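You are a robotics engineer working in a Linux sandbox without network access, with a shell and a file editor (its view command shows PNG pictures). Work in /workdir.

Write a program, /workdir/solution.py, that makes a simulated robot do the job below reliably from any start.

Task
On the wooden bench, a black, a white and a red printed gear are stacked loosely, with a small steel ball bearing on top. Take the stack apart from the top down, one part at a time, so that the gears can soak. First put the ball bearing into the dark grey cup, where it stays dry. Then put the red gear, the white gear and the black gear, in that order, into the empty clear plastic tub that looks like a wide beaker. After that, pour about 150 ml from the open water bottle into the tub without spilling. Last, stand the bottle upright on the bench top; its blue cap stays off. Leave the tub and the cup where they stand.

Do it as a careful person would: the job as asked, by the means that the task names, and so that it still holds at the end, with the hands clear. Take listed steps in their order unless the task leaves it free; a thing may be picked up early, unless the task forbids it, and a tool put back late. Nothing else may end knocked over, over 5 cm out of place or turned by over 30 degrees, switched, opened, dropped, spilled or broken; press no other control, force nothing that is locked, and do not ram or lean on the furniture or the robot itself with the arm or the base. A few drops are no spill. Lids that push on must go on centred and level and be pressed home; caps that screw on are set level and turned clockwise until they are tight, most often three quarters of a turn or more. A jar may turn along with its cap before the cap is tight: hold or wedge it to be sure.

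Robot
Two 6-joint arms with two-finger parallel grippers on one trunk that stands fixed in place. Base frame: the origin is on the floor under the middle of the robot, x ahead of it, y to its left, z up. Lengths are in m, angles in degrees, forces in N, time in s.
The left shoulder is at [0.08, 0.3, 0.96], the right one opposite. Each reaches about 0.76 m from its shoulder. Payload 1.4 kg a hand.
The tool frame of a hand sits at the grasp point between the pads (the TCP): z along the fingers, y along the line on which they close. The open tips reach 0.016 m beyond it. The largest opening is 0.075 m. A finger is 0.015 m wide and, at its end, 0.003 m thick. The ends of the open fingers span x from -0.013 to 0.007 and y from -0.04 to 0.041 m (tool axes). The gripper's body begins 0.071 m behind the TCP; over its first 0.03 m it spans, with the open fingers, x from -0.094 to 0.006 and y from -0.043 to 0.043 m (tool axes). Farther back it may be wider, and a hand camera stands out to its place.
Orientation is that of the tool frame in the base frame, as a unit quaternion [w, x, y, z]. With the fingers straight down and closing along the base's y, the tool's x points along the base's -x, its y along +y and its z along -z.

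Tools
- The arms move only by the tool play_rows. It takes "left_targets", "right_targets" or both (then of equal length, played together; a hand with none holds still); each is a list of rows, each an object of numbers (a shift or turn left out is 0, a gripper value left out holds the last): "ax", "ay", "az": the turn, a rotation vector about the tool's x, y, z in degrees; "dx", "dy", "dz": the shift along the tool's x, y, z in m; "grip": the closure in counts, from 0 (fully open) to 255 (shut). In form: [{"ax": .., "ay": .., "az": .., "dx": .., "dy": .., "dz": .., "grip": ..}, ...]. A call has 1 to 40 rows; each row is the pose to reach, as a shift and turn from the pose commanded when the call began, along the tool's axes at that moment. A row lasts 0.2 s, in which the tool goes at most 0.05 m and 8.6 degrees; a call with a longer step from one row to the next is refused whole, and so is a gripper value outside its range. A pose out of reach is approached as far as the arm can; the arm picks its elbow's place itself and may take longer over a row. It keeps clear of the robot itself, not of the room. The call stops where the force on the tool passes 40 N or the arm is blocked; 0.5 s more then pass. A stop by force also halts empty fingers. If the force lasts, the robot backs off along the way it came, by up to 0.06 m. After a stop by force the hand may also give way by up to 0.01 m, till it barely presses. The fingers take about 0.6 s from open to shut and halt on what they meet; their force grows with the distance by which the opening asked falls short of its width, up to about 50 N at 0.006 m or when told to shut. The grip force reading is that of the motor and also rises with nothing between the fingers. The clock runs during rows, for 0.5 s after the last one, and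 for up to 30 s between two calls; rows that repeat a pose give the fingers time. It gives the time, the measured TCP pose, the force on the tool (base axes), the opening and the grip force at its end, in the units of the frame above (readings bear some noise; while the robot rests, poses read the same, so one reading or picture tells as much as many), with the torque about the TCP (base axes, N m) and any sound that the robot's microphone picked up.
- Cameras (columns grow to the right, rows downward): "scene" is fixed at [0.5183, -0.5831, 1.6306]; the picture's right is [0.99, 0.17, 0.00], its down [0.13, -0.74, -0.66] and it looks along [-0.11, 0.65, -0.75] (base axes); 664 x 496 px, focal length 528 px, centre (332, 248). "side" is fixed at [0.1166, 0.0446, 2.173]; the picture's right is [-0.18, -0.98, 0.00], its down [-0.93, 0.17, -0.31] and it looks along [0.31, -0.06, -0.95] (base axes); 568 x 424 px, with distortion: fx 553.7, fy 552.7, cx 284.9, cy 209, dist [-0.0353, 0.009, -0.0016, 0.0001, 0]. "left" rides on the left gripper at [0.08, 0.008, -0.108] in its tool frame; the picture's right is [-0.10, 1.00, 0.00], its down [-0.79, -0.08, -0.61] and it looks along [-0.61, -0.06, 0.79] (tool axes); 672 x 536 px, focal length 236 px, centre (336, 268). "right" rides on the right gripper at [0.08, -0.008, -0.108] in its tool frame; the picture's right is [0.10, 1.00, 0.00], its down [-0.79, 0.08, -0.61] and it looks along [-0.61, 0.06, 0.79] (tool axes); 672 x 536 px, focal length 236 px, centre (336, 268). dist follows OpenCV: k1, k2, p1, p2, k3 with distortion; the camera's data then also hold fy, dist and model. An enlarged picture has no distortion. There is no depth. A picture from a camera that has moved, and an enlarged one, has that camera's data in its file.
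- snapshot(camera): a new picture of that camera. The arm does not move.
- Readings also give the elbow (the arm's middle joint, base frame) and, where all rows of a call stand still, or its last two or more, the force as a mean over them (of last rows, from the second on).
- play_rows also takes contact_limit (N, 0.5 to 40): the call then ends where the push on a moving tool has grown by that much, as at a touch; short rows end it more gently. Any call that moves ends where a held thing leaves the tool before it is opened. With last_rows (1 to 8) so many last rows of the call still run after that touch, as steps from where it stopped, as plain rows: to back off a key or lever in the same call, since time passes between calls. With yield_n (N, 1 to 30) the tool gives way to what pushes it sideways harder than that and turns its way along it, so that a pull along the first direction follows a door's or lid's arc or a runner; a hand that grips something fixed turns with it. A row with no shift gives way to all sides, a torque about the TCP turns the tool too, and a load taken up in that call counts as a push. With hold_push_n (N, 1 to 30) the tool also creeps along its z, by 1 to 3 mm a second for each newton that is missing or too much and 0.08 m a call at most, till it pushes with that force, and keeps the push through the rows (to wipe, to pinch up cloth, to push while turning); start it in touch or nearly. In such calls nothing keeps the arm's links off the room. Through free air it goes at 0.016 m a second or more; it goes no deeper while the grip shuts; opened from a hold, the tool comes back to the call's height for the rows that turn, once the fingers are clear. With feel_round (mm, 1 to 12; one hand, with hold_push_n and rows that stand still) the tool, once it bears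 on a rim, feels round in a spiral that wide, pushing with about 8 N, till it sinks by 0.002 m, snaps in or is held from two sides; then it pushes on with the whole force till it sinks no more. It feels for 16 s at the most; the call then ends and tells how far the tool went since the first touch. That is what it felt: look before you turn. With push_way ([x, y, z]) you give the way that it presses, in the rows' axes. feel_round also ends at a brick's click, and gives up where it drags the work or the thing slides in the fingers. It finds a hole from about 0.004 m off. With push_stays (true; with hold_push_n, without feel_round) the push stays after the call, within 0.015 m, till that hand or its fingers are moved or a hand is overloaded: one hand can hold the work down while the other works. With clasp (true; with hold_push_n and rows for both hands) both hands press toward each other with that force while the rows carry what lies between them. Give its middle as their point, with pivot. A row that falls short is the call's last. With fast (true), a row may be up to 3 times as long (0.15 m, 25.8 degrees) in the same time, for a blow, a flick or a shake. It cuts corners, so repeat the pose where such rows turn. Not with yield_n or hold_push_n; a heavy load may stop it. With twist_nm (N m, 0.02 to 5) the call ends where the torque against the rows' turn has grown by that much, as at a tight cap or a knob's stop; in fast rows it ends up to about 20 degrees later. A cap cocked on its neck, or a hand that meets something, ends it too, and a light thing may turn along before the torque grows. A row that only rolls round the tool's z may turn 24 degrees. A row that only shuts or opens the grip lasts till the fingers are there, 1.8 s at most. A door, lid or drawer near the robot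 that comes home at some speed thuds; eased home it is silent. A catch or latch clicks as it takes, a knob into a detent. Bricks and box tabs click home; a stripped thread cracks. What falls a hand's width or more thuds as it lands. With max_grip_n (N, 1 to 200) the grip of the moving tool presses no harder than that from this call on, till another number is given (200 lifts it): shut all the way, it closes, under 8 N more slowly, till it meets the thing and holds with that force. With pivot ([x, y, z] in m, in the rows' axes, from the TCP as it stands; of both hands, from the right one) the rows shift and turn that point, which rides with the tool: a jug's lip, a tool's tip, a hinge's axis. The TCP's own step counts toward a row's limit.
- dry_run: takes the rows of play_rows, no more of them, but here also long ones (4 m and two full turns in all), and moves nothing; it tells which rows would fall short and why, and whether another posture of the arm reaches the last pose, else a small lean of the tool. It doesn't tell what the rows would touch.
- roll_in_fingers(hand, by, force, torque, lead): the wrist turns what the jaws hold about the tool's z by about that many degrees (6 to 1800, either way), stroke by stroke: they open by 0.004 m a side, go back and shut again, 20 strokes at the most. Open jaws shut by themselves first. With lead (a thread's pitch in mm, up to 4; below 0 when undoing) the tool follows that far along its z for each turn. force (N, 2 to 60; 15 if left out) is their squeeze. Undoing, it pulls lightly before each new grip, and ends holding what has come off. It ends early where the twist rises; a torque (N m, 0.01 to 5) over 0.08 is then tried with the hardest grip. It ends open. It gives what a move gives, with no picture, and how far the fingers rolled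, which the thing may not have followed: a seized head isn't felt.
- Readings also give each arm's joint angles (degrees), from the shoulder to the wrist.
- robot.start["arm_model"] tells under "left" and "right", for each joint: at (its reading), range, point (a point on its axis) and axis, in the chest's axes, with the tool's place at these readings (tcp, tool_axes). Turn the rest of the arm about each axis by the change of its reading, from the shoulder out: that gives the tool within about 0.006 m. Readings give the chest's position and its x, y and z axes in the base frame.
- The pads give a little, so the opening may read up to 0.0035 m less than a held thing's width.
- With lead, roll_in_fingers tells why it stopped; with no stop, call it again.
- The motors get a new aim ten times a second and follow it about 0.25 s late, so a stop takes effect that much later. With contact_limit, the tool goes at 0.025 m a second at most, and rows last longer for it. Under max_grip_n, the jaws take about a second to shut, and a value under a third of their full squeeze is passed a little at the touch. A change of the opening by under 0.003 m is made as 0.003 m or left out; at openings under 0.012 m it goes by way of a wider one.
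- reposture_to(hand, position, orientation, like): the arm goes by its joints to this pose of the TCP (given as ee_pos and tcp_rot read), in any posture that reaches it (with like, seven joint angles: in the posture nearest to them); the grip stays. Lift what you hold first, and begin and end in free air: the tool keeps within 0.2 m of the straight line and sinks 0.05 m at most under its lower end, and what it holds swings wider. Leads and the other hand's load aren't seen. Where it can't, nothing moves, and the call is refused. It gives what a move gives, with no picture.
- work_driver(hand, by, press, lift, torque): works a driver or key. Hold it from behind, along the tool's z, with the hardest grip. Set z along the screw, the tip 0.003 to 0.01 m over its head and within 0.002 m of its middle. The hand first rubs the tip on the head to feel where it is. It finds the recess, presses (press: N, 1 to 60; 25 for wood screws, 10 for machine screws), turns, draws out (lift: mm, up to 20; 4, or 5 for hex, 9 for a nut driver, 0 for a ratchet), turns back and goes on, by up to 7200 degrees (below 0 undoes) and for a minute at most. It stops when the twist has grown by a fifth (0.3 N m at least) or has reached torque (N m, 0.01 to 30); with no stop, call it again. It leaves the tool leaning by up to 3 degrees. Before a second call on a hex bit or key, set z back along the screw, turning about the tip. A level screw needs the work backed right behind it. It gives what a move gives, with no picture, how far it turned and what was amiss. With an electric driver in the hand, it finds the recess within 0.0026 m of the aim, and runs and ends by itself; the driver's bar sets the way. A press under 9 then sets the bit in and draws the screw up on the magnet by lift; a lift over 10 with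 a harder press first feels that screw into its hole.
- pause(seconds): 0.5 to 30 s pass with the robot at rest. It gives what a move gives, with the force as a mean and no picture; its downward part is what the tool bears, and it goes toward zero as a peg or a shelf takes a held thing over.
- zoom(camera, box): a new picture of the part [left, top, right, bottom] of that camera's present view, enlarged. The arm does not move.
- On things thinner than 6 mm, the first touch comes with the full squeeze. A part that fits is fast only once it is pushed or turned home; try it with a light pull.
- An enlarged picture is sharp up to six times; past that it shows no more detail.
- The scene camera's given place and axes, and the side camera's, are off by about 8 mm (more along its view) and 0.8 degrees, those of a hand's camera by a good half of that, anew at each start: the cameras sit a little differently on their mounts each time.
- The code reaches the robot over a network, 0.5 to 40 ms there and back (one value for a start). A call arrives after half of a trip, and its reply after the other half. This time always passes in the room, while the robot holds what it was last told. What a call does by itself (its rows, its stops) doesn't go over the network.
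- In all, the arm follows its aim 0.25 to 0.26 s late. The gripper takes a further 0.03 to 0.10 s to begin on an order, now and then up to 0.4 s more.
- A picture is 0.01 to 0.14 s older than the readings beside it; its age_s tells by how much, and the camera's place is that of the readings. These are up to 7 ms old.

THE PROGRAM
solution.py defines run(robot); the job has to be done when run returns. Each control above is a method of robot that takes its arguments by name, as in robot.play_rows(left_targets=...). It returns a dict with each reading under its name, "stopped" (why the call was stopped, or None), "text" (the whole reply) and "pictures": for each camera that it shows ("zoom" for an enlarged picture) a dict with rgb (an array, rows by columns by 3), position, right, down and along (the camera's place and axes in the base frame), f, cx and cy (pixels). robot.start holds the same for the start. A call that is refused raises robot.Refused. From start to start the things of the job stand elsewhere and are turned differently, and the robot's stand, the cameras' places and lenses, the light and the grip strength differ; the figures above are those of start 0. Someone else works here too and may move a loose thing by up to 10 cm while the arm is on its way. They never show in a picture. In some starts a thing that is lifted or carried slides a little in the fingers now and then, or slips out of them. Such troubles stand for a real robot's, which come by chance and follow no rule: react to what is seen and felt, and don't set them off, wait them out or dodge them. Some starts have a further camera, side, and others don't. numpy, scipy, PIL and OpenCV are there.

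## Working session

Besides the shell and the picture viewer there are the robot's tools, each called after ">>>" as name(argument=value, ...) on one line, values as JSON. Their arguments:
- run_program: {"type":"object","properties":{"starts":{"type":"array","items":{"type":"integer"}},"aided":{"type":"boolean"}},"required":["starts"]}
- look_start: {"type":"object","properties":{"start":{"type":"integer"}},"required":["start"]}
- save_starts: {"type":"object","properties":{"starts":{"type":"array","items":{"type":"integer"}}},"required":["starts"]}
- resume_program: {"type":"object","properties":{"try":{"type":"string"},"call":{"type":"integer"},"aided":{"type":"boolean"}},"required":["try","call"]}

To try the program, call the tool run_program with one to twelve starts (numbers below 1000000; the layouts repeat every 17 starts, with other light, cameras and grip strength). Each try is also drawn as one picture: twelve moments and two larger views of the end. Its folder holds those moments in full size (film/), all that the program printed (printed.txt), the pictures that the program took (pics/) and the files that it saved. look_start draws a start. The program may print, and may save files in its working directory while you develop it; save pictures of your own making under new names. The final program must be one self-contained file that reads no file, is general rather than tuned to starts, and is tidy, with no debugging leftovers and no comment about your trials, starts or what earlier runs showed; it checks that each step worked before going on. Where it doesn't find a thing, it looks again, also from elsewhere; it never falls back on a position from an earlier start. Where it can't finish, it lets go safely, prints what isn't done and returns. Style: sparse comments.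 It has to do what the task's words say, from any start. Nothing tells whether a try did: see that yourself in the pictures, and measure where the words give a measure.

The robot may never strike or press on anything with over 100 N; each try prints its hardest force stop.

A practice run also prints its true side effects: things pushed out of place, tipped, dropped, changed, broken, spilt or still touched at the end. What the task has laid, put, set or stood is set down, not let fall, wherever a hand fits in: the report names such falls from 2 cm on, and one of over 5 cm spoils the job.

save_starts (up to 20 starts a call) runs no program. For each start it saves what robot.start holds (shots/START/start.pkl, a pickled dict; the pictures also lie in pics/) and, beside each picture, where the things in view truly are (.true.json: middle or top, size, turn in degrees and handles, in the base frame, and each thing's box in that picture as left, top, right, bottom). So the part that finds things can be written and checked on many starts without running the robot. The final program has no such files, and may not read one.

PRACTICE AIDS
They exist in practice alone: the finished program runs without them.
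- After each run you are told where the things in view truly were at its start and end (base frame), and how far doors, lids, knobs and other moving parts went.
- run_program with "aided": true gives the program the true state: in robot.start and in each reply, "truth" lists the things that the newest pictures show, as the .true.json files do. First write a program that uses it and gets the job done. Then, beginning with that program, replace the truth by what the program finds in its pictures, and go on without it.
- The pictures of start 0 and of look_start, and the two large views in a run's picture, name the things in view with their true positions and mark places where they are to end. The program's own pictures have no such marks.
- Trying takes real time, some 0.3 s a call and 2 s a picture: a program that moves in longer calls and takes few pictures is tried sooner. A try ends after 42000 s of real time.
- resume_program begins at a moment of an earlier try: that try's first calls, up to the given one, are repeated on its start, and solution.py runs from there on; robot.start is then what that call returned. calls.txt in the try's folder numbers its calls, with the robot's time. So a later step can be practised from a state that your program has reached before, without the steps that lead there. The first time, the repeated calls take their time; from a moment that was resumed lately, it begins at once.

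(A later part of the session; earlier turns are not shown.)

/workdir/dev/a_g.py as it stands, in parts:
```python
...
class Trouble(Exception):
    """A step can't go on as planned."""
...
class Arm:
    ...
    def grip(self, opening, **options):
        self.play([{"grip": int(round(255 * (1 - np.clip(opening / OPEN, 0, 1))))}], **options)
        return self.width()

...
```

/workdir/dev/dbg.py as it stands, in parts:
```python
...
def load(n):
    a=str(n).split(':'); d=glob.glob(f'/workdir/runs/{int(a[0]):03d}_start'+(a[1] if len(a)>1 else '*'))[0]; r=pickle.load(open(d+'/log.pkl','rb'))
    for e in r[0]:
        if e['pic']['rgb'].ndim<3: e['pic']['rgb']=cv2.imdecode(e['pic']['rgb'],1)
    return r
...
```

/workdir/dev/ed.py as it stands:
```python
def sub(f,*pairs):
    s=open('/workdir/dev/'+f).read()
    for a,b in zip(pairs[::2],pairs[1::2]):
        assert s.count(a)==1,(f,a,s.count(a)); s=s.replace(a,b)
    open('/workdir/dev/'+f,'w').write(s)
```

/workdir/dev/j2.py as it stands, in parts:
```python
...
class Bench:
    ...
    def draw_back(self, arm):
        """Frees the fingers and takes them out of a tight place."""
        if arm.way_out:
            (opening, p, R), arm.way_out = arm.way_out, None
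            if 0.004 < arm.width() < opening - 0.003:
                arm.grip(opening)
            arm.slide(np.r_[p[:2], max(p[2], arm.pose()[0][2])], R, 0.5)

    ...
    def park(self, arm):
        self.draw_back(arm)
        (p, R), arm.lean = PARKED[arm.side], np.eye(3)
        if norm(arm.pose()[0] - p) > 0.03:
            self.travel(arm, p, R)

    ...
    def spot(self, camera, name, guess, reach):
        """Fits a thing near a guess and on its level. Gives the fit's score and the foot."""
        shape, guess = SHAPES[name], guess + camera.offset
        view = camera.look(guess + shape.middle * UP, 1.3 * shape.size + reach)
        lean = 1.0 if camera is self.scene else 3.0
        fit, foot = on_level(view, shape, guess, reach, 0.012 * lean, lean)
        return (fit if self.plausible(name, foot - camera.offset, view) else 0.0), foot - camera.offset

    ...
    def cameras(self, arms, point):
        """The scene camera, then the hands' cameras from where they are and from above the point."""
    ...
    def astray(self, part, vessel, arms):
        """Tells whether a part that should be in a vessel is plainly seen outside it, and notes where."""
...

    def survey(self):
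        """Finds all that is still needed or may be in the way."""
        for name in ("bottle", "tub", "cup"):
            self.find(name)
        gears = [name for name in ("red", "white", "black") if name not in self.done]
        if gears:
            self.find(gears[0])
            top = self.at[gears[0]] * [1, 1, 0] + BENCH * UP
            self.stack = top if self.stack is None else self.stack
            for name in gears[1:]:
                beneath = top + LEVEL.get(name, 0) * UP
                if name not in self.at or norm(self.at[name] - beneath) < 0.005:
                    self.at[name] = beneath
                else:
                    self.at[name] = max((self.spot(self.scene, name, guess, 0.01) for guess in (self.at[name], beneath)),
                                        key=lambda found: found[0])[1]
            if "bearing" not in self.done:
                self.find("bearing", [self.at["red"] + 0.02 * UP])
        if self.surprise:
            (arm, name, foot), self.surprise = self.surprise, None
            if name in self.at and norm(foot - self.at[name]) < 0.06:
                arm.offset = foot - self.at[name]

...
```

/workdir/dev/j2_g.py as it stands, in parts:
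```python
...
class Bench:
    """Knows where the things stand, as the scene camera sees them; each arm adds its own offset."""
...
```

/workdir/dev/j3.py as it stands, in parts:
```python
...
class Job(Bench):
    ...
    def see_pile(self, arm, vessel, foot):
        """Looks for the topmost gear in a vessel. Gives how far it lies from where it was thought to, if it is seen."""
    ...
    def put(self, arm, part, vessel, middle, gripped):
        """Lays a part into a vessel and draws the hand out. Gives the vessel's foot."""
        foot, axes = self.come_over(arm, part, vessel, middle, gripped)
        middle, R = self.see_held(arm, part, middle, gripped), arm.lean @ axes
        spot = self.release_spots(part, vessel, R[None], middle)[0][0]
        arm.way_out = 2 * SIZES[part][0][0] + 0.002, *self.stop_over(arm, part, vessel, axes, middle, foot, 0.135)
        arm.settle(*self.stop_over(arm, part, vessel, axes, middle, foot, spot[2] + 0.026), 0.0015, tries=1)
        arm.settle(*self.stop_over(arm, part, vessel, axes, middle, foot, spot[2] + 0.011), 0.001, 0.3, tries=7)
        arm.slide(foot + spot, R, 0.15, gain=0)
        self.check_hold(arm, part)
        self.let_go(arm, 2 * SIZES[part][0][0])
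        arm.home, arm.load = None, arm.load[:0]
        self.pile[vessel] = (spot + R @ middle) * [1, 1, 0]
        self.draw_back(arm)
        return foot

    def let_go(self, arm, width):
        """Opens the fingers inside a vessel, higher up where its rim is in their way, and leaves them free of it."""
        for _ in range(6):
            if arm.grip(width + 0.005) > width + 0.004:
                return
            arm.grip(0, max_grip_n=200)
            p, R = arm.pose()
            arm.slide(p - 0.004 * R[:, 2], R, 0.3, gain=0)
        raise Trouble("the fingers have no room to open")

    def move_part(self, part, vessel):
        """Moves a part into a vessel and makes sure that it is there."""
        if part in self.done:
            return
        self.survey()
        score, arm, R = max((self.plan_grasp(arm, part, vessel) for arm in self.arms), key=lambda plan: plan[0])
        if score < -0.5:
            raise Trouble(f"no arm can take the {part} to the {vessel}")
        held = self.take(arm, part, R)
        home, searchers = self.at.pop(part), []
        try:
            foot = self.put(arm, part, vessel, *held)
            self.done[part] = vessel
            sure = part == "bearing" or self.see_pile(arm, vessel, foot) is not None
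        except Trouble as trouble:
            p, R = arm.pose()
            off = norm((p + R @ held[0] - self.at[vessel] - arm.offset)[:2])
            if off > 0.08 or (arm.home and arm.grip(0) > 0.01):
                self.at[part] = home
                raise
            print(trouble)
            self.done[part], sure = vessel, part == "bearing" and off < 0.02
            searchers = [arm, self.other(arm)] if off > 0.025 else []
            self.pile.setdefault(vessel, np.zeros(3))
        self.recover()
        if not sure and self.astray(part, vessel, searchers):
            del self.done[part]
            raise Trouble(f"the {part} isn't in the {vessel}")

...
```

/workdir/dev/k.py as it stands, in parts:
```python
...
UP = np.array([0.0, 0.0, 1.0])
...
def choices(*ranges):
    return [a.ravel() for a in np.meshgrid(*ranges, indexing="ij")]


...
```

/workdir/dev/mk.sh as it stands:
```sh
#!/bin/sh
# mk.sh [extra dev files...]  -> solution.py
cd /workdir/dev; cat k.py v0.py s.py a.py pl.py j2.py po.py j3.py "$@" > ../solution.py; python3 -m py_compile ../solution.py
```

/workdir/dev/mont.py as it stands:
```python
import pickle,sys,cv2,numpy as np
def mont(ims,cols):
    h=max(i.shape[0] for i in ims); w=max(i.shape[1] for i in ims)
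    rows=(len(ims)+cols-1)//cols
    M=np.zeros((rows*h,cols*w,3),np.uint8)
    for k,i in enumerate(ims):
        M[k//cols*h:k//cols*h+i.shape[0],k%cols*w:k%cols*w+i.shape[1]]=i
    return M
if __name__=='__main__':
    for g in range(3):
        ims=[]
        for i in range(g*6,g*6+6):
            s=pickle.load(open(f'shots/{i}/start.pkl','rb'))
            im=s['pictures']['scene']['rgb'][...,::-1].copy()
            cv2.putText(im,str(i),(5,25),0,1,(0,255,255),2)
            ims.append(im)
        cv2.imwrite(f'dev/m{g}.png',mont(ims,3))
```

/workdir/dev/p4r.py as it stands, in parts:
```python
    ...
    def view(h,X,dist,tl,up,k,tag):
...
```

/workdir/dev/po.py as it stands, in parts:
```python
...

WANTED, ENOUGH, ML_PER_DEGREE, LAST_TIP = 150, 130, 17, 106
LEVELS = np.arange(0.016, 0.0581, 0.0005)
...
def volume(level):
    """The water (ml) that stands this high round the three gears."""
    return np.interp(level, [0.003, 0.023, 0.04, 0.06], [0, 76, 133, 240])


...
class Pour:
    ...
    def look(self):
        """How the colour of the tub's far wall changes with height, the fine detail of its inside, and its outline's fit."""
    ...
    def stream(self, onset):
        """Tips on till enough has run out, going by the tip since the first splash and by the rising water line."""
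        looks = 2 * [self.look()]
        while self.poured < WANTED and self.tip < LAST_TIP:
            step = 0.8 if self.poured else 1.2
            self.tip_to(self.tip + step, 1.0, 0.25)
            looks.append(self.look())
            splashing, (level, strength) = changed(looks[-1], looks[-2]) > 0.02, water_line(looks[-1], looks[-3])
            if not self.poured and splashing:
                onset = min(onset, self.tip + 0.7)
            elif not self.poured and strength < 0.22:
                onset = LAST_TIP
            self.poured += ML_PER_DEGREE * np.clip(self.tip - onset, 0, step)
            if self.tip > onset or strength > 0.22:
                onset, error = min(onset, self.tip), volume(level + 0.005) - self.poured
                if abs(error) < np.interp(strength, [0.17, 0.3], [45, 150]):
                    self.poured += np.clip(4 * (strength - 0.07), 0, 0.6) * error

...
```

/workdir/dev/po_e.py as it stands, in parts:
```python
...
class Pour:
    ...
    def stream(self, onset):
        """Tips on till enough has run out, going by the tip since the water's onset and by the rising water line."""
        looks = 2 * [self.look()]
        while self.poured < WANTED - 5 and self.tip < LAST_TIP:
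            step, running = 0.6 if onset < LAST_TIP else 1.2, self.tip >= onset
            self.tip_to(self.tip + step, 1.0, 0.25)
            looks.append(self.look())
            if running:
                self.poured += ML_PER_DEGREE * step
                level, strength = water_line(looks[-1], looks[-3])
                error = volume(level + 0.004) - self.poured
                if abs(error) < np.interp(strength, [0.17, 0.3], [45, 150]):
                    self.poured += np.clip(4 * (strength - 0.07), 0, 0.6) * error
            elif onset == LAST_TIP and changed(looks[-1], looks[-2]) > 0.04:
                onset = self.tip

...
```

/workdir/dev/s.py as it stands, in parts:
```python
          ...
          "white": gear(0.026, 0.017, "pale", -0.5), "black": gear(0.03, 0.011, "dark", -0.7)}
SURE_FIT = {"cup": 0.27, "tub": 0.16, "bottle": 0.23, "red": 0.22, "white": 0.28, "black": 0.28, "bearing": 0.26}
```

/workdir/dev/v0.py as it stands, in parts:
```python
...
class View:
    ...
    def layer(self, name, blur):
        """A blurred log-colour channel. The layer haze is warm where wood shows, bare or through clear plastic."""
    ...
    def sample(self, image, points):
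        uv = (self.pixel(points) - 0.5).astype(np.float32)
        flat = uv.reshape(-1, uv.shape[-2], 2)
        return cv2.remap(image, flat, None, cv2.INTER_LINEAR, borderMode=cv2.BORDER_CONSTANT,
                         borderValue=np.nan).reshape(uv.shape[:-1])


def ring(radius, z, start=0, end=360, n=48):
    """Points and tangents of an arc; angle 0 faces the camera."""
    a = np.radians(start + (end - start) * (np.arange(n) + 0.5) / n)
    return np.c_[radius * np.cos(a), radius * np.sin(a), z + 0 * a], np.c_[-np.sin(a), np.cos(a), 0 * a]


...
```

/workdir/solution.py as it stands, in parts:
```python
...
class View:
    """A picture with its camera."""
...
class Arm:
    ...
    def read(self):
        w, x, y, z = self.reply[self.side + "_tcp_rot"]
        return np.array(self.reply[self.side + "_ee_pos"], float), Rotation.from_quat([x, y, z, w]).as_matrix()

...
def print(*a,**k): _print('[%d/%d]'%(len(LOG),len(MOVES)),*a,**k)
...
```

```bash
cd /workdir/dev; cat a.py pl.py; cat ed.py; cat drop.py nopour.py hook.py fp.py
```

```text
# ---------------------------------------------------------------- the arm

SLACK = np.array([0.15, 0.6, 0.3, 0.26, 0.22, 0.2])
WIGGLE = np.outer([1.6, -1.6, 1.6, -1.6, 1.2, -1.2, 0.7, -0.7, 0, 0], [0.25, 0.9, -0.55, 0.45, 0.35, 0.3])


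class Trouble(Exception):
    """A step can't go on as planned."""


class Slipped(Trouble):
    """The held thing has left the fingers."""


class Lost(Trouble):
    """A thing isn't seen where it was."""


class Moved(Trouble):
    """A thing is seen some way from where it was."""


def zoom_on(robot, camera, view, point, radius):
    """An enlarged picture of the ball of this radius round a point."""
    half = np.clip(view.f * radius / norm(point - view.eye) / view.size[1], 1 / 12, 0.5) * view.size
    middle = np.clip(view.pixel(point), half, view.size - half)
    box = np.clip(np.round([middle - half, middle + half]), 0, view.size).astype(int)
    return View(robot.zoom(camera=camera, box=box.ravel().tolist())["pictures"]["zoom"])


class Scene:
    """The fixed camera."""

    def __init__(self, robot):
        self.robot, self.camera, self.offset = robot, View(robot.start["pictures"]["scene"]), np.zeros(3)

    def look(self, point, radius):
        return zoom_on(self.robot, "scene", self.camera, point, radius)


def sweep(p0, R0, p1, R1, n=24):
    t = np.linspace(0, 1, n)[:, None]
    return p0 + t * (p1 - p0), R0 @ rotation(t * rotvec(R0.T @ R1))


class Arm:
    """One arm. Its poses are the readings, turned by the lean that its camera last found."""

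    def __init__(self, robot, side):
        self.robot, self.side, self.reply = robot, side, robot.start
        self.aim = p, R = self.read()
        self.slack, self.lean, self.shift, self.offset = np.zeros(6), np.eye(3), np.zeros(3), np.zeros(3)
        self.sag, self.goal, self.home, self.way_out = np.zeros(6), np.zeros(6), None, None
        self.load = np.zeros((0, 4))
        self.camera = View(robot.start["pictures"][side])
        self.eye, self.eye_axes = (self.camera.eye - p) @ R, self.camera.axes @ R

    def read(self):
        w, x, y, z = self.reply[self.side + "_tcp_rot"]
        return np.array(self.reply[self.side + "_ee_pos"], float), Rotation.from_quat([x, y, z, w]).as_matrix()

    def pose(self):
        p, R = self.read()
        return p, self.lean @ R

    def joints(self, p, R):
        return joints_for(self.side, p, self.lean.T @ R)

    def posture(self):
        return joints_for(self.side, *self.read())[0]

    def width(self):
        return self.reply[self.side + "_gripper_width"]

    def balls(self, q):
        """Balls that cover the arm and what it carries."""
        balls, radii = arm_balls(self.side, q)
        return np.concatenate([balls, place(*tool_pose(self.side, q), self.load[:, :3])], -2), np.r_[radii, self.load[:, 3]]

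    def play(self, rows, **options):
        try:
            self.reply = self.robot.play_rows(**{self.side + "_targets": rows}, **options)
        except self.robot.Refused as refusal:
            return str(refusal)
        return self.reply["stopped"] or ("out of reach" in self.reply["text"] and "out of reach")

    def follow(self, qs, pace=1.0, gain=1.0, fine=False, **options):
        """Runs along a joint path, leading each joint by its sag, which is learnt with this gain, and by its slack.

        A fine move ends with a fading wiggle that frees the joints from their friction.
        """
        here = self.posture()
        sag = np.clip(joints_for(self.side, *self.aim)[0] - here - SLACK * self.slack, -7, 7)
        self.sag, self.goal = self.sag + gain * (sag - self.sag), self.goal + gain * (here - self.goal)
        qs = np.r_[[self.goal], qs]
        p, R = tool_pose(self.side, qs)
        steps = np.maximum(norm(np.diff(p, axis=0)) / 0.03, norm(rotvec(np.swapaxes(R[:-1], 1, 2) @ R[1:])) / 6)
        way = np.r_[0, np.cumsum(steps + 1e-9)]
        t = np.linspace(0, 1, int(np.ceil(1.3 * way[-1] / pace)) + 1)[1:]
        aims = []
        for q in np.array([np.interp(way[-1] * (0.4 * t + 0.6 * t * t * (3 - 2 * t)), way, q) for q in qs.T]).T:
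            self.slack, self.goal = np.clip(self.slack + (q - self.goal) / 0.15, -1, 1), q
            aims.append(tool_pose(self.side, q + self.sag + SLACK * self.slack))
        if fine:
            self.slack, aims = np.zeros(6), aims[:-1] + list(zip(*tool_pose(self.side, self.goal + self.sag + WIGGLE)))
        for k in range(0, len(aims), 40):
            p0, R0 = self.aim
            rows = [dict(zip(("dx", "dy", "dz", "ax", "ay", "az"), np.r_[(p - p0) @ R0, rotvec(R0.T @ R)].tolist()))
                    for p, R in aims[k:k + 40]]
            self.aim = aims[k + len(rows) - 1]
            stopped = self.play(rows, **options)
            if stopped:
                self.aim = self.read()
                raise (Slipped if "held thing" in stopped else Trouble)(f"the {self.side} arm was stopped: {stopped}")

    def slide(self, p, R=None, pace=1.0, **options):
        """Moves in a straight line."""
        p0, R0 = self.pose()
        self.follow(self.joints(*sweep(p0, R0, p, R0 if R is None else R))[0], pace, **options)

    def settle(self, p, R, within=0.001, pace=0.5, tries=3):
        """Goes for a pose till it is read near enough, a little less strictly each time. Gives the miss."""
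        for k in range(tries + 1):
            p0, R0 = self.pose()
            miss = max(norm(p - p0), norm(rotvec(R0.T @ R)) / 800)
            if k == tries or miss < within + 0.00025 * k:
                return miss
            self.slide(p, R, pace, gain=1.0 if self.slack.any() else 0.6, fine=True)

    def grip(self, opening, **options):
        self.play([{"grip": int(round(255 * (1 - np.clip(opening / OPEN, 0, 1))))}], **options)
        return self.width()

    def mounted(self, view, p, R):
        view.eye, view.axes = p + R @ (self.eye - self.shift), self.eye_axes @ R.T
        return view

    def look(self, point, radius):
        view = zoom_on(self.robot, self.side, self.mounted(self.camera, *self.pose()), point, radius)
        R = view.axes.T @ self.eye_axes
        return self.mounted(view, view.eye - R @ self.eye, self.lean @ R)

    def find_fingers(self):
        """Finds how the camera sits on its mount from the fingers' edges."""
        p, R = self.pose()
        view = self.mounted(self.look(p + R @ [0, 0, 0.005], 0.05), np.zeros(3), np.eye(3))
        points, normals = [], []
        for s in (-1, 1):
            y = s * self.width() / 2
            for a, b, out, n in (((-0.008, y, 0.0134), (-0.0276, y, -0.012), (0, -s, 0), 16),
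                                 ((0.0065, y + s * 0.0027, 0.015), (0.0065, y + s * 0.0076, -0.012), (0, s, 0), 16),
                                 ((0.0065, y + s * 0.0005, 0.016), (0.0065, y + s * 0.002, 0.016), (1, 0, 1), 5)):
                normal = unit(np.cross(np.subtract(b, a), a - view.eye))
                points += list(np.linspace(a, b, n))
                normals += n * [normal * np.sign(normal @ out)]
        points, normals = np.array(points), np.array(normals)

        def score(x, width):
            at, blur = x[:, None] + points, 4 * width * view.f
            rise = sum(view.sample(image, at + width * normals) - view.sample(image, at - width * normals)
                       for image in (view.layer("light", blur), view.layer("warm", blur))) / 0.8
            return np.nan_to_num(rise / (1 + np.abs(rise))).mean(-1)

        grid = np.stack(np.meshgrid(*3 * [np.arange(-7, 8) * 0.002]), -1).reshape(-1, 3) - self.shift
        shift, fit = climb(score, grid[np.argmax(score(grid, 0.002))], 3 * [0.001], (0.001, 0.0005, 0.00025))
        if fit > 0.2:
            self.shift = self.shift + shift

    def measure(self, shape, guess, reach, depth=0.012, lean=2.0, trust=(0.6, 0.6), least=0.17):
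        """Locates an upright thing and learns from its axis how the hand leans, in roll and in pitch."""
        view = self.look(guess + shape.middle * UP, 1.4 * shape.size + reach)
        foot, axes, fit = locate(view, shape, guess, reach=reach, depth=depth, lean=lean)
        middle = foot + shape.middle * axes[:, 2]
        if fit < least or norm(middle - shape.middle * UP - guess) > 1.5 * reach + depth:
            return None
        p, error = self.read()[0], np.degrees(np.cross(axes[:, 2], UP))
        pitch = (error @ view.axes[0]) * view.axes[0]
        fix = rotation(trust[0] * (error - pitch) + trust[1] * pitch)
        self.lean = fix @ self.lean
        return p + fix @ (middle - p) - shape.middle * UP


# ---------------------------------------------------------------- planning

SIZES = {"cup": [(0.036, 0.075)], "tub": [(0.05, 0.075)], "bottle": [(0.033, 0.145), (0.019, 0.188)],
         "black": [(0.03, 0.014)], "white": [(0.026, 0.02)], "red": [(0.022, 0.02)], "bearing": [(0.011, 0.007)]}
BOTTLE_BALLS = np.array([(0, 0, 0.02, 0.036), (0, 0, 0.055, 0.034), (0, 0, 0.09, 0.034), (0, 0, 0.12, 0.034),
                         (0, 0, 0.15, 0.024), (0, 0, 0.176, 0.018)])
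BOTTLE_OUTLINE = np.array([(0.033, z) for z in np.linspace(0, 0.125, 14)]
                          + list(np.linspace((0.0305, 0.134), (0.0135, 0.168), 8)) + [(0.017, 0.17), (0.0135, 0.188)])
PARTS = ("black", "white", "red", "bearing")
LEVEL = {"white": 0.014, "red": 0.034, "bearing": 0.054}
GRIP_HEIGHT = {"black": 0.001, "white": 0.0075, "red": 0.0075, "bearing": -0.0015}
GAPE = {"black": OPEN, "white": OPEN, "red": 0.068, "bearing": 0.034}
INSIDE = {"cup": (0.029, 0.0328), "tub": (0.0384, 0.0465)}
CORNER = np.array([0.006, 0.0, 0.016])
LIP, NECK = np.array([0.0135, 0.0, 0.188]), np.array([0.0, 0.0, 0.1705])


def over(foot, part, R, up):
    """Where the TCP is when the fingers' lowest corner is this far above its grip on a part."""
    return foot + (GRIP_HEIGHT[part] + up) * UP - R @ CORNER - 0.3 * up * R[..., 2] * [1, 1, 0]


def beside(foot, R, back):
    """Where the TCP is when it is this far short of its grip on the bottle."""
    return foot + (0.09 + 0.18 * back) * UP + (0.005 - back) * unit(R[..., 2] * [1, 1, 0])


def inner_radius(vessel, height):
    return np.interp(height, [0.003, 0.075], INSIDE[vessel])


def deepest(vessel, points):
    """The lowest height of an origin at which its points (many sets of them) clear a vessel's wall."""
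    low, high = INSIDE[vessel]
    out = norm(points[..., :2]) + (0.002 if vessel == "cup" else 0)
    lowest = np.where(out > high, 0.076, np.interp(out, [low, high], [0.0, 0.075]))
    return (lowest - points[..., 2]).max(-1)


def pour_path(tub, gap, way, spin, hold, tips):
    """Tool poses that tip the bottle, held at the pose hold in its own axes, towards the bearing way.

    The stream runs near the wall at the bearing gap; as the first spurt tends away from the robot, it keeps farther
    from that wall. The lip comes as low as the bottle and the hand clear the rim.
    """
    side = (gap - np.asarray(way) + 180) % 360 - 180
    lip = [0.022, 0.028, 0] * turn(2, side + np.clip(90 * np.sign(side) - side, -45, 45))[..., :, 0] - [0.006, 0, 0]
    lip = (lip - 0.005 * turn(2, -np.asarray(way))[..., :, 0])[..., None, :]
    tips, way, spin = np.asarray(tips, float), turn(2, way)[..., None, :, :], turn(2, spin)[..., None, :, :]
    R, hand = turn(1, tips), np.r_[finger_points(0.063), PALM[:12, :3] + [-0.01, 0, 0.01]]
    hand = place(np.zeros(3), R @ spin, place(*hold, hand))
    bottle = place(np.zeros(3), R, np.insert(BOTTLE_OUTLINE, 1, 0, axis=1))
    feet = lip - np.outer(np.interp(tips, [0, 20, 55, 75], [0.07, 0.04, 0.012, 0]), [1, 0, 0]) - R @ LIP
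    rim = 0.082 + np.interp(tips, [45, 74], [0.025, 0])[:, None]
    lift = np.interp(tips, [0, 40, 70], [0.11, 0.055, 0.034]) - (feet[..., None, :] + bottle)[..., 2].min(-1)
    for points in (feet[..., None, :] + bottle, feet[..., None, :] + hand):
        lift = np.maximum(lift, (rim - np.maximum(norm(points[..., :2]) - 0.053, 0) - points[..., 2]).max(-1))
    feet, R = tub + (way @ (feet + lift[..., None] * UP)[..., None])[..., 0], way @ R @ spin
    return feet + R @ hold[0], R @ hold[1]
def sub(f,*pairs):
    s=open('/workdir/dev/'+f).read()
    for a,b in zip(pairs[::2],pairs[1::2]):
        assert s.count(a)==1,(f,a,s.count(a)); s=s.replace(a,b)
    open('/workdir/dev/'+f,'w').write(s)

# ---- staged troubles
import os
PLAN=[None]
_init=Job.__init__
def init(self,robot):
    _init(self,robot); STATE['job']=None; PLAN.append(self)
    rng=np.random.default_rng(int(robot.start['pictures']['scene']['rgb'].astype(np.int64).sum()))
    PLAN[0]=[PARTS[rng.integers(4)],('take','take2','come_over','come_over','put')[rng.integers(5)],rng.uniform(.3,.9)]
    print('stage',PLAN[0])
Job.__init__=init
_play=Arm.play
def play(self,rows,**o):
    if PLAN[0] and self.home and self.home[0]==PLAN[0][0] and 'dx' in rows[0]:
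        f=sys._getframe(); names=[]
        while f: names.append(f.f_code.co_name); f=f.f_back
        phase=[n for n in names if n in('take','come_over','put')][:1]
        if phase==['take'] and PLAN[0][1]=='take2': PLAN[0][1]='take'
        elif phase==[PLAN[0][1]]:
            k=max(1,int(len(rows)*PLAN[0][2])); _play(self,rows[:k],**o); PLAN[0]=None
            _play(self,[{'grip':max(0,int(255*(1-(self.width()+.006)/OPEN)))}]); _play(self,[{'grip':255}]); print('dropped at',self.pose()[0]*1000)
            return 'the held thing left the tool'
    return _play(self,rows,**o)
Arm.play=play

def fill(self):
    self.tip_to(68, 0.5, 0.25); print('dry fit %.2f'%self.look().fit)
Pour.fill=fill


# ---- dev hook
import pickle, traceback, sys, time
np.set_printoptions(precision=1, suppress=True, linewidth=200)
NAMES={'bearing':'ball bearing','red':'red printed gear','white':'white printed gear','black':'black printed gear','cup':'grey bead cup','tub':'clear soak tub','bottle':'distilled water bottle','cap':'lid'}
LOG=[];MOVES=[];TRUE={};TAG=[''];LAST=[None];NOTE=[];STATE={}
def slim(r): return {k:v for k,v in r.items() if k not in('pictures','truth')}
def true_foot(n):
    t=TRUE[NAMES[n]]; return np.r_[t['centre'][:2],t['foot_top_z'][0]]
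def where():
    f=sys._getframe(2); out=[]; name=''
    while f:
        if f.f_code.co_name in('find','survey','take','come_over','put','take_bottle','set_down','line_up','aim','fill','park','find_fingers','recover','hunt','see_pile','see_held','dev_release','astray','dev_false','dev_spill','dev_level','gauge','slid'): out.append(f.f_code.co_name)
        name=name or (f.f_code.co_name not in('run','_run') and (f.f_locals.get('name') or f.f_locals.get('part'))) or ''
        f=f.f_back
    return (out[0] if out else '')+' '+(name if isinstance(name,str) else '')
def flush():
    v=LAST[0]; LAST[0]=None
    if v is not None: e=LOG[-1]; e['pic']=dict(e['pic'],position=v.eye,right=v.axes[0],down=v.axes[1],along=v.axes[2])
class Spy:
    def __init__(s,r):
        s.r=r; s.start=r.start; s.Refused=r.Refused; s.last=r.start; s.note(r.start)
    def note(s,r):
        for t in r.get('truth') or []: TRUE[t['name']]=t
    def __getattr__(s,name):
        f=getattr(s.r,name)
        def call(**kw):
            r=f(**kw); s.note(r)
            if name in('zoom','snapshot'):
                pic=r['pictures']['zoom' if name=='zoom' else kw['camera']]
                flush(); pic=dict(pic); w=where(); pic['rgb']=cv2.imencode('.png',pic['rgb'])[1] if w.startswith(('fill','gauge')) else cv2.imencode('.jpg',pic['rgb'],[cv2.IMWRITE_JPEG_QUALITY,98,cv2.IMWRITE_JPEG_SAMPLING_FACTOR,cv2.IMWRITE_JPEG_SAMPLING_FACTOR_444])[1]
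                LOG.append(dict(tag=w,wall=time.time(),cam=kw['camera'],pic=pic,T=dict(TRUE),read=slim(s.last),clock=r.get('clock'),call=len(MOVES)+len(LOG)))
            else:
                s.last=r; MOVES.append((name,kw,slim(r),where()))
            return r
        return call
_zoom_on=zoom_on
def zoom_on(*a):
    v=_zoom_on(*a); LOG[-1]['view']=(v.eye,v.axes); LAST[0]=v; return v
_locate=locate
def locate(view,shape,foot,*a,**k):
    r=_locate(view,shape,foot,*a,**k); n=[k for k,v in SHAPES.items() if v is shape][0]
    LOG[-1].setdefault('fits',[]).append((n,foot,*r)); return r
_look=Pour.look
def look(self):
    r=_look(self); STATE.setdefault('fill',[]).append((len(LOG)-1,self.tip,self.poured,r.fit)); STATE['pour']=dict(seen=self.seen,gap=self.gap,way=self.way); return r
Pour.look=look
_gauge=Pour.gauge
def gauge(self,dry):
    r=_gauge(self,dry); print('gauge: dry fit %.2f top %.1f est %.0f read %.0f'%(dry.fit,self.tip+10,self.poured,r)); return r
Pour.gauge=gauge
_print=print
def print(*a,**k): _print('[%d/%d]'%(len(LOG),len(MOVES)),*a,**k)
_run=run
def run(robot):
    t0=time.process_time()
    try: _run(Spy(robot))
    except Exception: print(traceback.format_exc()[-1500:])
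    finally:
        flush()
        pickle.dump((LOG,MOVES,STATE),open('log.pkl','wb')); print('cpu %.0f clock %.0f'%(time.process_time()-t0,MOVES[-1][2]['clock']))
# fp.py run start... : frames of the fill from a run's own pics (no hook needed)
import sys,glob,json,cv2,numpy as np
from mont import mont
def frames(run,s):
    d=glob.glob(f'/workdir/runs/{int(run):03d}_start{s}')[0]
    fs=sorted(glob.glob(d+'/pics/*_zoom.json')); J=[json.load(open(f)) for f in fs]
    key=[(tuple(np.round(j['position'],3)),round(j['f'])) for j in J]
    best=max(set(key),key=key.count) if False else None
    runs=[];i=0
    while i<len(key):
        k=i
        while k<len(key) and key[k]==key[i]: k+=1
        runs.append((k-i,i,k)); i=k
    n,a,b=max(runs)
    return [f[:-5]+'.png' for f in fs[a:b]]
if __name__=='__main__':
    ims=[]; cols=int(sys.argv[2])
    for s in sys.argv[3:]:
        s,*r=s.split(':'); F=frames(sys.argv[1],s); a=int(r[0]) if r else 0
        idx=list(range(a,len(F)))[:cols-1]+[len(F)-1] if r else np.linspace(0,len(F)-1,cols).round().astype(int)
        for i in idx:
            im=cv2.imread(F[i])[::-1,::-1]; im=np.clip(255*(im/255.)**.75,0,255).astype(np.uint8)[60:500,130:540]
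            im=cv2.resize(im,None,fx=1600/cols/410,fy=1600/cols/410,interpolation=cv2.INTER_AREA); cv2.putText(im,'%s %d/%d'%(s,i,len(F)),(3,14),0,.45,(0,255,255),1); ims.append(im)
    cv2.imwrite('a.png',mont(ims,cols))
```

```bash
cd /workdir/dev; for f in j2 j3 po s; do cp $f.py ${f}_h.py; done
cat > e.py <<'EOF'
from ed import sub
sub('po.py','volume(level + 0.005)','volume(level + 0.004)','150, 130, 17, 106','150, 135, 17, 106')
sub('s.py','''SURE_FIT = {''','''COLOURS = {"red": ("red", 0.6), "white": ("pale", 0.45), "black": ("dark", 0.9)}
SURE_FIT = {''')
sub('j2.py','''    def survey(self):''','''    def shows(self, camera, gear, foot):
        """Tells whether a gear's colour is seen inside the tub, whose foot is there."""
        (layer, step), view = COLOURS[gear], camera.look(foot + 0.03 * UP, 0.07)
        rings = [ring(r, z)[0] for r, z in ((0.052, 0.03), *zip(*choices((0.01, 0.02, 0.03), (0.01, 0.03, 0.05))))]
        around, *inside = view.sample(view.layer(layer, 2.0), foot + np.array(rings))
        return np.isfinite(around).any() and np.mean(inside - np.nanmedian(around) > step) > 0.05

    def in_tub(self, gear, arm):
        """Looks for a gear in the tub, from one place after another."""
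        seen = any(self.shows(camera, gear, self.spot(camera, "tub", self.at["tub"], 0.03)[1] + camera.offset)
                   for camera in self.cameras([arm], self.at["tub"]))
        self.park(arm)
        return seen

    def survey(self):''')
sub('j3.py','''draws the hand out. Gives the vessel's foot."""''','''draws the hand out. Tells whether the part is known to be there."""''',
'''        arm.home, arm.load = None, arm.load[:0]
        self.pile[vessel] = (spot + R @ middle) * [1, 1, 0]
        self.draw_back(arm)
        return foot
''','''        home, arm.home = arm.home, None
        self.done[part], self.pile[vessel] = vessel, (spot + R @ middle) * [1, 1, 0]
        self.draw_back(arm)
        self.see_pile(arm, vessel, foot)
        sure = part == "bearing" or self.shows(arm, part, foot)
        if arm.grip(0) > 0.01:
            arm.home = home
            del self.done[part]
            raise Trouble(f"the {part} has stayed in the hand")
        return sure
''',
'''is in their way, and leaves them free of it."""''','''is in their way."""''',
'''            foot = self.put(arm, part, vessel, *held)
            self.done[part] = vessel
            sure = part == "bearing" or self.see_pile(arm, vessel, foot) is not None
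''','''            sure = self.put(arm, part, vessel, *held)
''',
'''        if not sure and self.astray(part, vessel, searchers):
''','''        if not sure and (self.astray(part, vessel, searchers) or (vessel == "tub" and not self.in_tub(part, arm))):
''')
EOF
PYTHONPATH=. python3 e.py && ./mk.sh && grep -n "def move_part" -A32 j3.py
cat dbg.py | head -40; ls ../runs/*/log.pkl | tail -30
```

```text
189:    def move_part(self, part, vessel):
190-        """Moves a part into a vessel and makes sure that it is there."""
191-        if part in self.done:
192-            return
193-        self.survey()
194-        score, arm, R = max((self.plan_grasp(arm, part, vessel) for arm in self.arms), key=lambda plan: plan[0])
195-        if score < -0.5:
196-            raise Trouble(f"no arm can take the {part} to the {vessel}")
197-        held = self.take(arm, part, R)
198-        home, searchers = self.at.pop(part), []
199-        try:
200-            sure = self.put(arm, part, vessel, *held)
201-        except Trouble as trouble:
202-            p, R = arm.pose()
203-            off = norm((p + R @ held[0] - self.at[vessel] - arm.offset)[:2])
204-            if off > 0.08 or (arm.home and arm.grip(0) > 0.01):
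205-                self.at[part] = home
206-                raise
207-            print(trouble)
208-            self.done[part], sure = vessel, part == "bearing" and off < 0.02
209-            searchers = [arm, self.other(arm)] if off > 0.025 else []
210-            self.pile.setdefault(vessel, np.zeros(3))
211-        self.recover()
212-        if not sure and (self.astray(part, vessel, searchers) or (vessel == "tub" and not self.in_tub(part, arm))):
213-            del self.done[part]
214-            raise Trouble(f"the {part} isn't in the {vessel}")
215-
216-    def plan_bottle(self, arm):
217-        foot = self.at["bottle"] + arm.offset
218-        straight = bearing_of(foot - shoulder(arm.side))
219-        heading, tilt = choices(straight + np.arange(-70, 71, 5), [62, 65, 68, 71, 74])
220-        R = facing(heading, tilt)
221-        stops = np.stack([beside(foot, R, back) for back in (0.09, 0.045, 0)] + [beside(foot + 0.11 * UP, R, 0)], 1)
import sys,glob,pickle,time,json
sys.path.insert(0,'/workdir/dev')
from mont import mont
def load(n):
    a=str(n).split(':'); d=glob.glob(f'/workdir/runs/{int(a[0]):03d}_start'+(a[1] if len(a)>1 else '*'))[0]; r=pickle.load(open(d+'/log.pkl','rb'))
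    for e in r[0]:
        if e['pic']['rgb'].ndim<3: e['pic']['rgb']=cv2.imdecode(e['pic']['rgb'],1)
    return r
def draw(view,shape,foot,axes,im=None,col=(0,255,0)):
    if im is None: im=view.rgb[...,::-1].copy()
    to=(view.eye-foot)@axes; eye=np.array([norm(to[:2]),0,to[2]]); R=axes@turn(2,bearing_of(to))
    for pts,*_ in shape.build(eye):
        for u,v in view.pixel(place(foot,R,pts)): cv2.circle(im,(int((u-.5)*16),int((v-.5)*16)),14,col,-1,cv2.LINE_AA,4)
    return im
def leanof(axes): return np.degrees([-axes[1,2],axes[0,2]])
def truefoot(e,n):
    t=e['T'][n]; return np.r_[t['centre'][:2],t['foot_top_z'][0]]
def dims(v,build,mid,foot,axes,p0,sp=.001,widths=(.002,.001,.0005,.00025),n=150):
    def sc(X,w): return np.array([Shape(lambda e:build(e,*r[5:]),mid,0,0).rate(v,(foot+mid*axes[:,2]+r[:3])[None],(axes@turn(0,r[3])@turn(1,r[4]))[None],w)[0] for r in X])
    y,s=climb(sc,np.r_[np.zeros(5),p0],[.001]*3+[.4,.4]+[sp]*len(p0),widths,n,7)
    A=axes@turn(0,y[3])@turn(1,y[4]); return foot+mid*axes[:,2]+y[:3]-mid*A[:,2],A,y[5:],s
def side(v,foot,axes,r0,r1,z0,z1,s,step=.01):
    to=(v.eye-foot)@axes; R=axes@turn(2,bearing_of(to))
    r,z=np.meshgrid(np.arange(r0,r1,1/s),np.arange(z1,z0,-1/s))
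    c=np.abs(r)/norm(to[:2]); P=np.stack([np.abs(r)*c,r*np.sqrt(1-c*c),z],-1)@R.T+foot
    uv=(v.pixel(P)-.5).astype(np.float32); im=cv2.remap(v.rgb[...,::-1],uv,None,cv2.INTER_CUBIC); ov=im.copy()
    for t in np.arange(-.2,.2,step):
        x=int(round((t-r0)*s));y=int(round((z1-t)*s)); cv2.line(ov,(x,0),(x,3000),(0,255,0));cv2.line(ov,(0,y),(3000,y),(0,255,0))
    im=cv2.addWeighted(im,.8,ov,.2,0)
    for t in np.arange(-.2,.2,step):
        x=int(round((t-r0)*s));y=int(round((z1-t)*s)); cv2.putText(im,'%d'%round(t*1000),(x+1,10),0,.35,(0,255,255)); cv2.putText(im,'%d'%round(t*1000),(1,y-1),0,.35,(0,255,255))
    return im
def show(ims,cols,f='/workdir/dev/a.png',sc=1):
    M=mont(ims,cols)
    if sc!=1: M=cv2.resize(M,None,fx=sc,fy=sc,interpolation=cv2.INTER_AREA)
    cv2.imwrite(f,M)
../runs/034_start234/log.pkl
../runs/034_start236/log.pkl
../runs/035_start243/log.pkl
../runs/035_start244/log.pkl
../runs/035_start245/log.pkl
../runs/035_start246/log.pkl
../runs/035_start247/log.pkl
../runs/035_start248/log.pkl
../runs/036_start248/log.pkl
../runs/036_start249/log.pkl
../runs/036_start250/log.pkl
../runs/036_start251/log.pkl
../runs/036_start252/log.pkl
../runs/036_start253/log.pkl
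../runs/036_start254/log.pkl
../runs/036_start255/log.pkl
../runs/036_start256/log.pkl
../runs/036_start257/log.pkl
../runs/042_start258/log.pkl
../runs/042_start259/log.pkl
../runs/042_start260/log.pkl
../runs/042_start261/log.pkl
../runs/042_start262/log.pkl
../runs/042_start263/log.pkl
../runs/042_start264/log.pkl
../runs/042_start265/log.pkl
../runs/042_start266/log.pkl
../runs/042_start267/log.pkl
../runs/042_start268/log.pkl
../runs/042_start269/log.pkl
```

```bash
cd /workdir/dev; cat > t66.py <<'EOF'
import sys
exec(open('/workdir/solution.py').read().split('# ---- dev')[0]); exec(open('/workdir/dev/dbg.py').read())
def share(view,foot,gear):
    layer,step=COLOURS[gear]
    rings = [ring(r, z)[0] for r, z in ((0.052, 0.03), *zip(*choices((0.01, 0.02, 0.03), (0.01, 0.03, 0.05))))]
    around, *inside = view.sample(view.layer(layer, 2.0), foot + np.array(rings))
    return np.mean(inside - np.nanmedian(around) > step)
res={}
for d in sorted(glob.glob('/workdir/runs/03[0-26]*/log.pkl')+glob.glob('/workdir/runs/042*/log.pkl')):
    run=d.split('/')[3]
    L=pickle.load(open(d,'rb'))[0]; done=[]
    for i,e in enumerate(L):
        if e['tag'].startswith('put') or e['tag'].startswith('see_held'):
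            n=e['tag'].split()[1]
            if n in COLOURS and n not in done: done.append(n)
        if e['tag'].split()[0:1] in (['find'],['line_up']) and e.get('fits') and e['fits'][0][0]=='tub' and e['fits'][0][4]>.15:
            p=dict(e['pic']); p['rgb']=cv2.imdecode(p['rgb'],1); v=View(p); foot=e['fits'][0][2]
            nxt=[g for g in COLOURS if g not in done][:1]
            for g in nxt: res.setdefault((g,e['cam']=='scene','before'),[]).append((share(v,foot,g),run,i))
            for g in done[-1:]: res.setdefault((g,e['cam']=='scene','after'),[]).append((share(v,foot,g),run,i))
for k,r in sorted(res.items()):
    r=sorted(r); x=r[-4:] if k[2]=='before' else r[:4]
    print(k,len(r),'median %.2f'%np.median([a[0] for a in r]),[(round(a[0],2),a[1],a[2]) for a in x])
EOF
python3 t66.py
```

```text
('black', False, 'after') 45 median 0.28 [(np.float64(0.06), '032_start236', 79), (np.float64(0.06), '032_start235', 85), (np.float64(0.08), '042_start269', 66), (np.float64(0.08), '036_start252', 65)]
('black', True, 'after') 52 median 0.55 [(np.float64(0.01), '042_start266', 77), (np.float64(0.09), '036_start250', 56), (np.float64(0.14), '030_start222', 67), (np.float64(0.16), '032_start236', 67)]
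('black', True, 'before') 50 median 0.00 [(np.float64(0.02), '030_start223', 44), (np.float64(0.03), '030_start222', 50), (np.float64(0.03), '036_start249', 52), (np.float64(0.03), '030_start222', 59)]
('red', False, 'before') 3 median 0.00 [(np.float64(0.0), '032_start239', 40), (np.float64(0.0), '036_start249', 9), (np.float64(0.0), '042_start266', 20)]
('red', True, 'after') 48 median 0.30 [(np.float64(0.0), '036_start249', 39), (np.float64(0.0), '042_start266', 48), (np.float64(0.05), '030_start222', 37), (np.float64(0.22), '042_start259', 32)]
('red', True, 'before') 96 median 0.00 [(np.float64(0.0), '042_start268', 5), (np.float64(0.0), '042_start268', 17), (np.float64(0.0), '042_start269', 5), (np.float64(0.0), '042_start269', 17)]
('white', True, 'after') 50 median 0.36 [(np.float64(0.06), '030_start223', 44), (np.float64(0.06), '036_start249', 52), (np.float64(0.11), '042_start266', 62), (np.float64(0.2), '030_start222', 59)]
('white', True, 'before') 48 median 0.00 [(np.float64(0.01), '042_start266', 48), (np.float64(0.01), '036_start252', 31), (np.float64(0.02), '036_start249', 39), (np.float64(0.06), '030_start222', 37)]
```

```bash
cd /workdir/dev; cat > chk.py <<'EOF'

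_shows=Bench.shows
def shows(self,camera,gear,foot):
    r=_shows(self,camera,gear,foot); print('shows',gear,getattr(camera,'side','scene'),r); return r
Bench.shows=shows
Job.water=lambda self: None
EOF
./mk.sh drop.py chk.py hook.py
```

```text
(no output)
```

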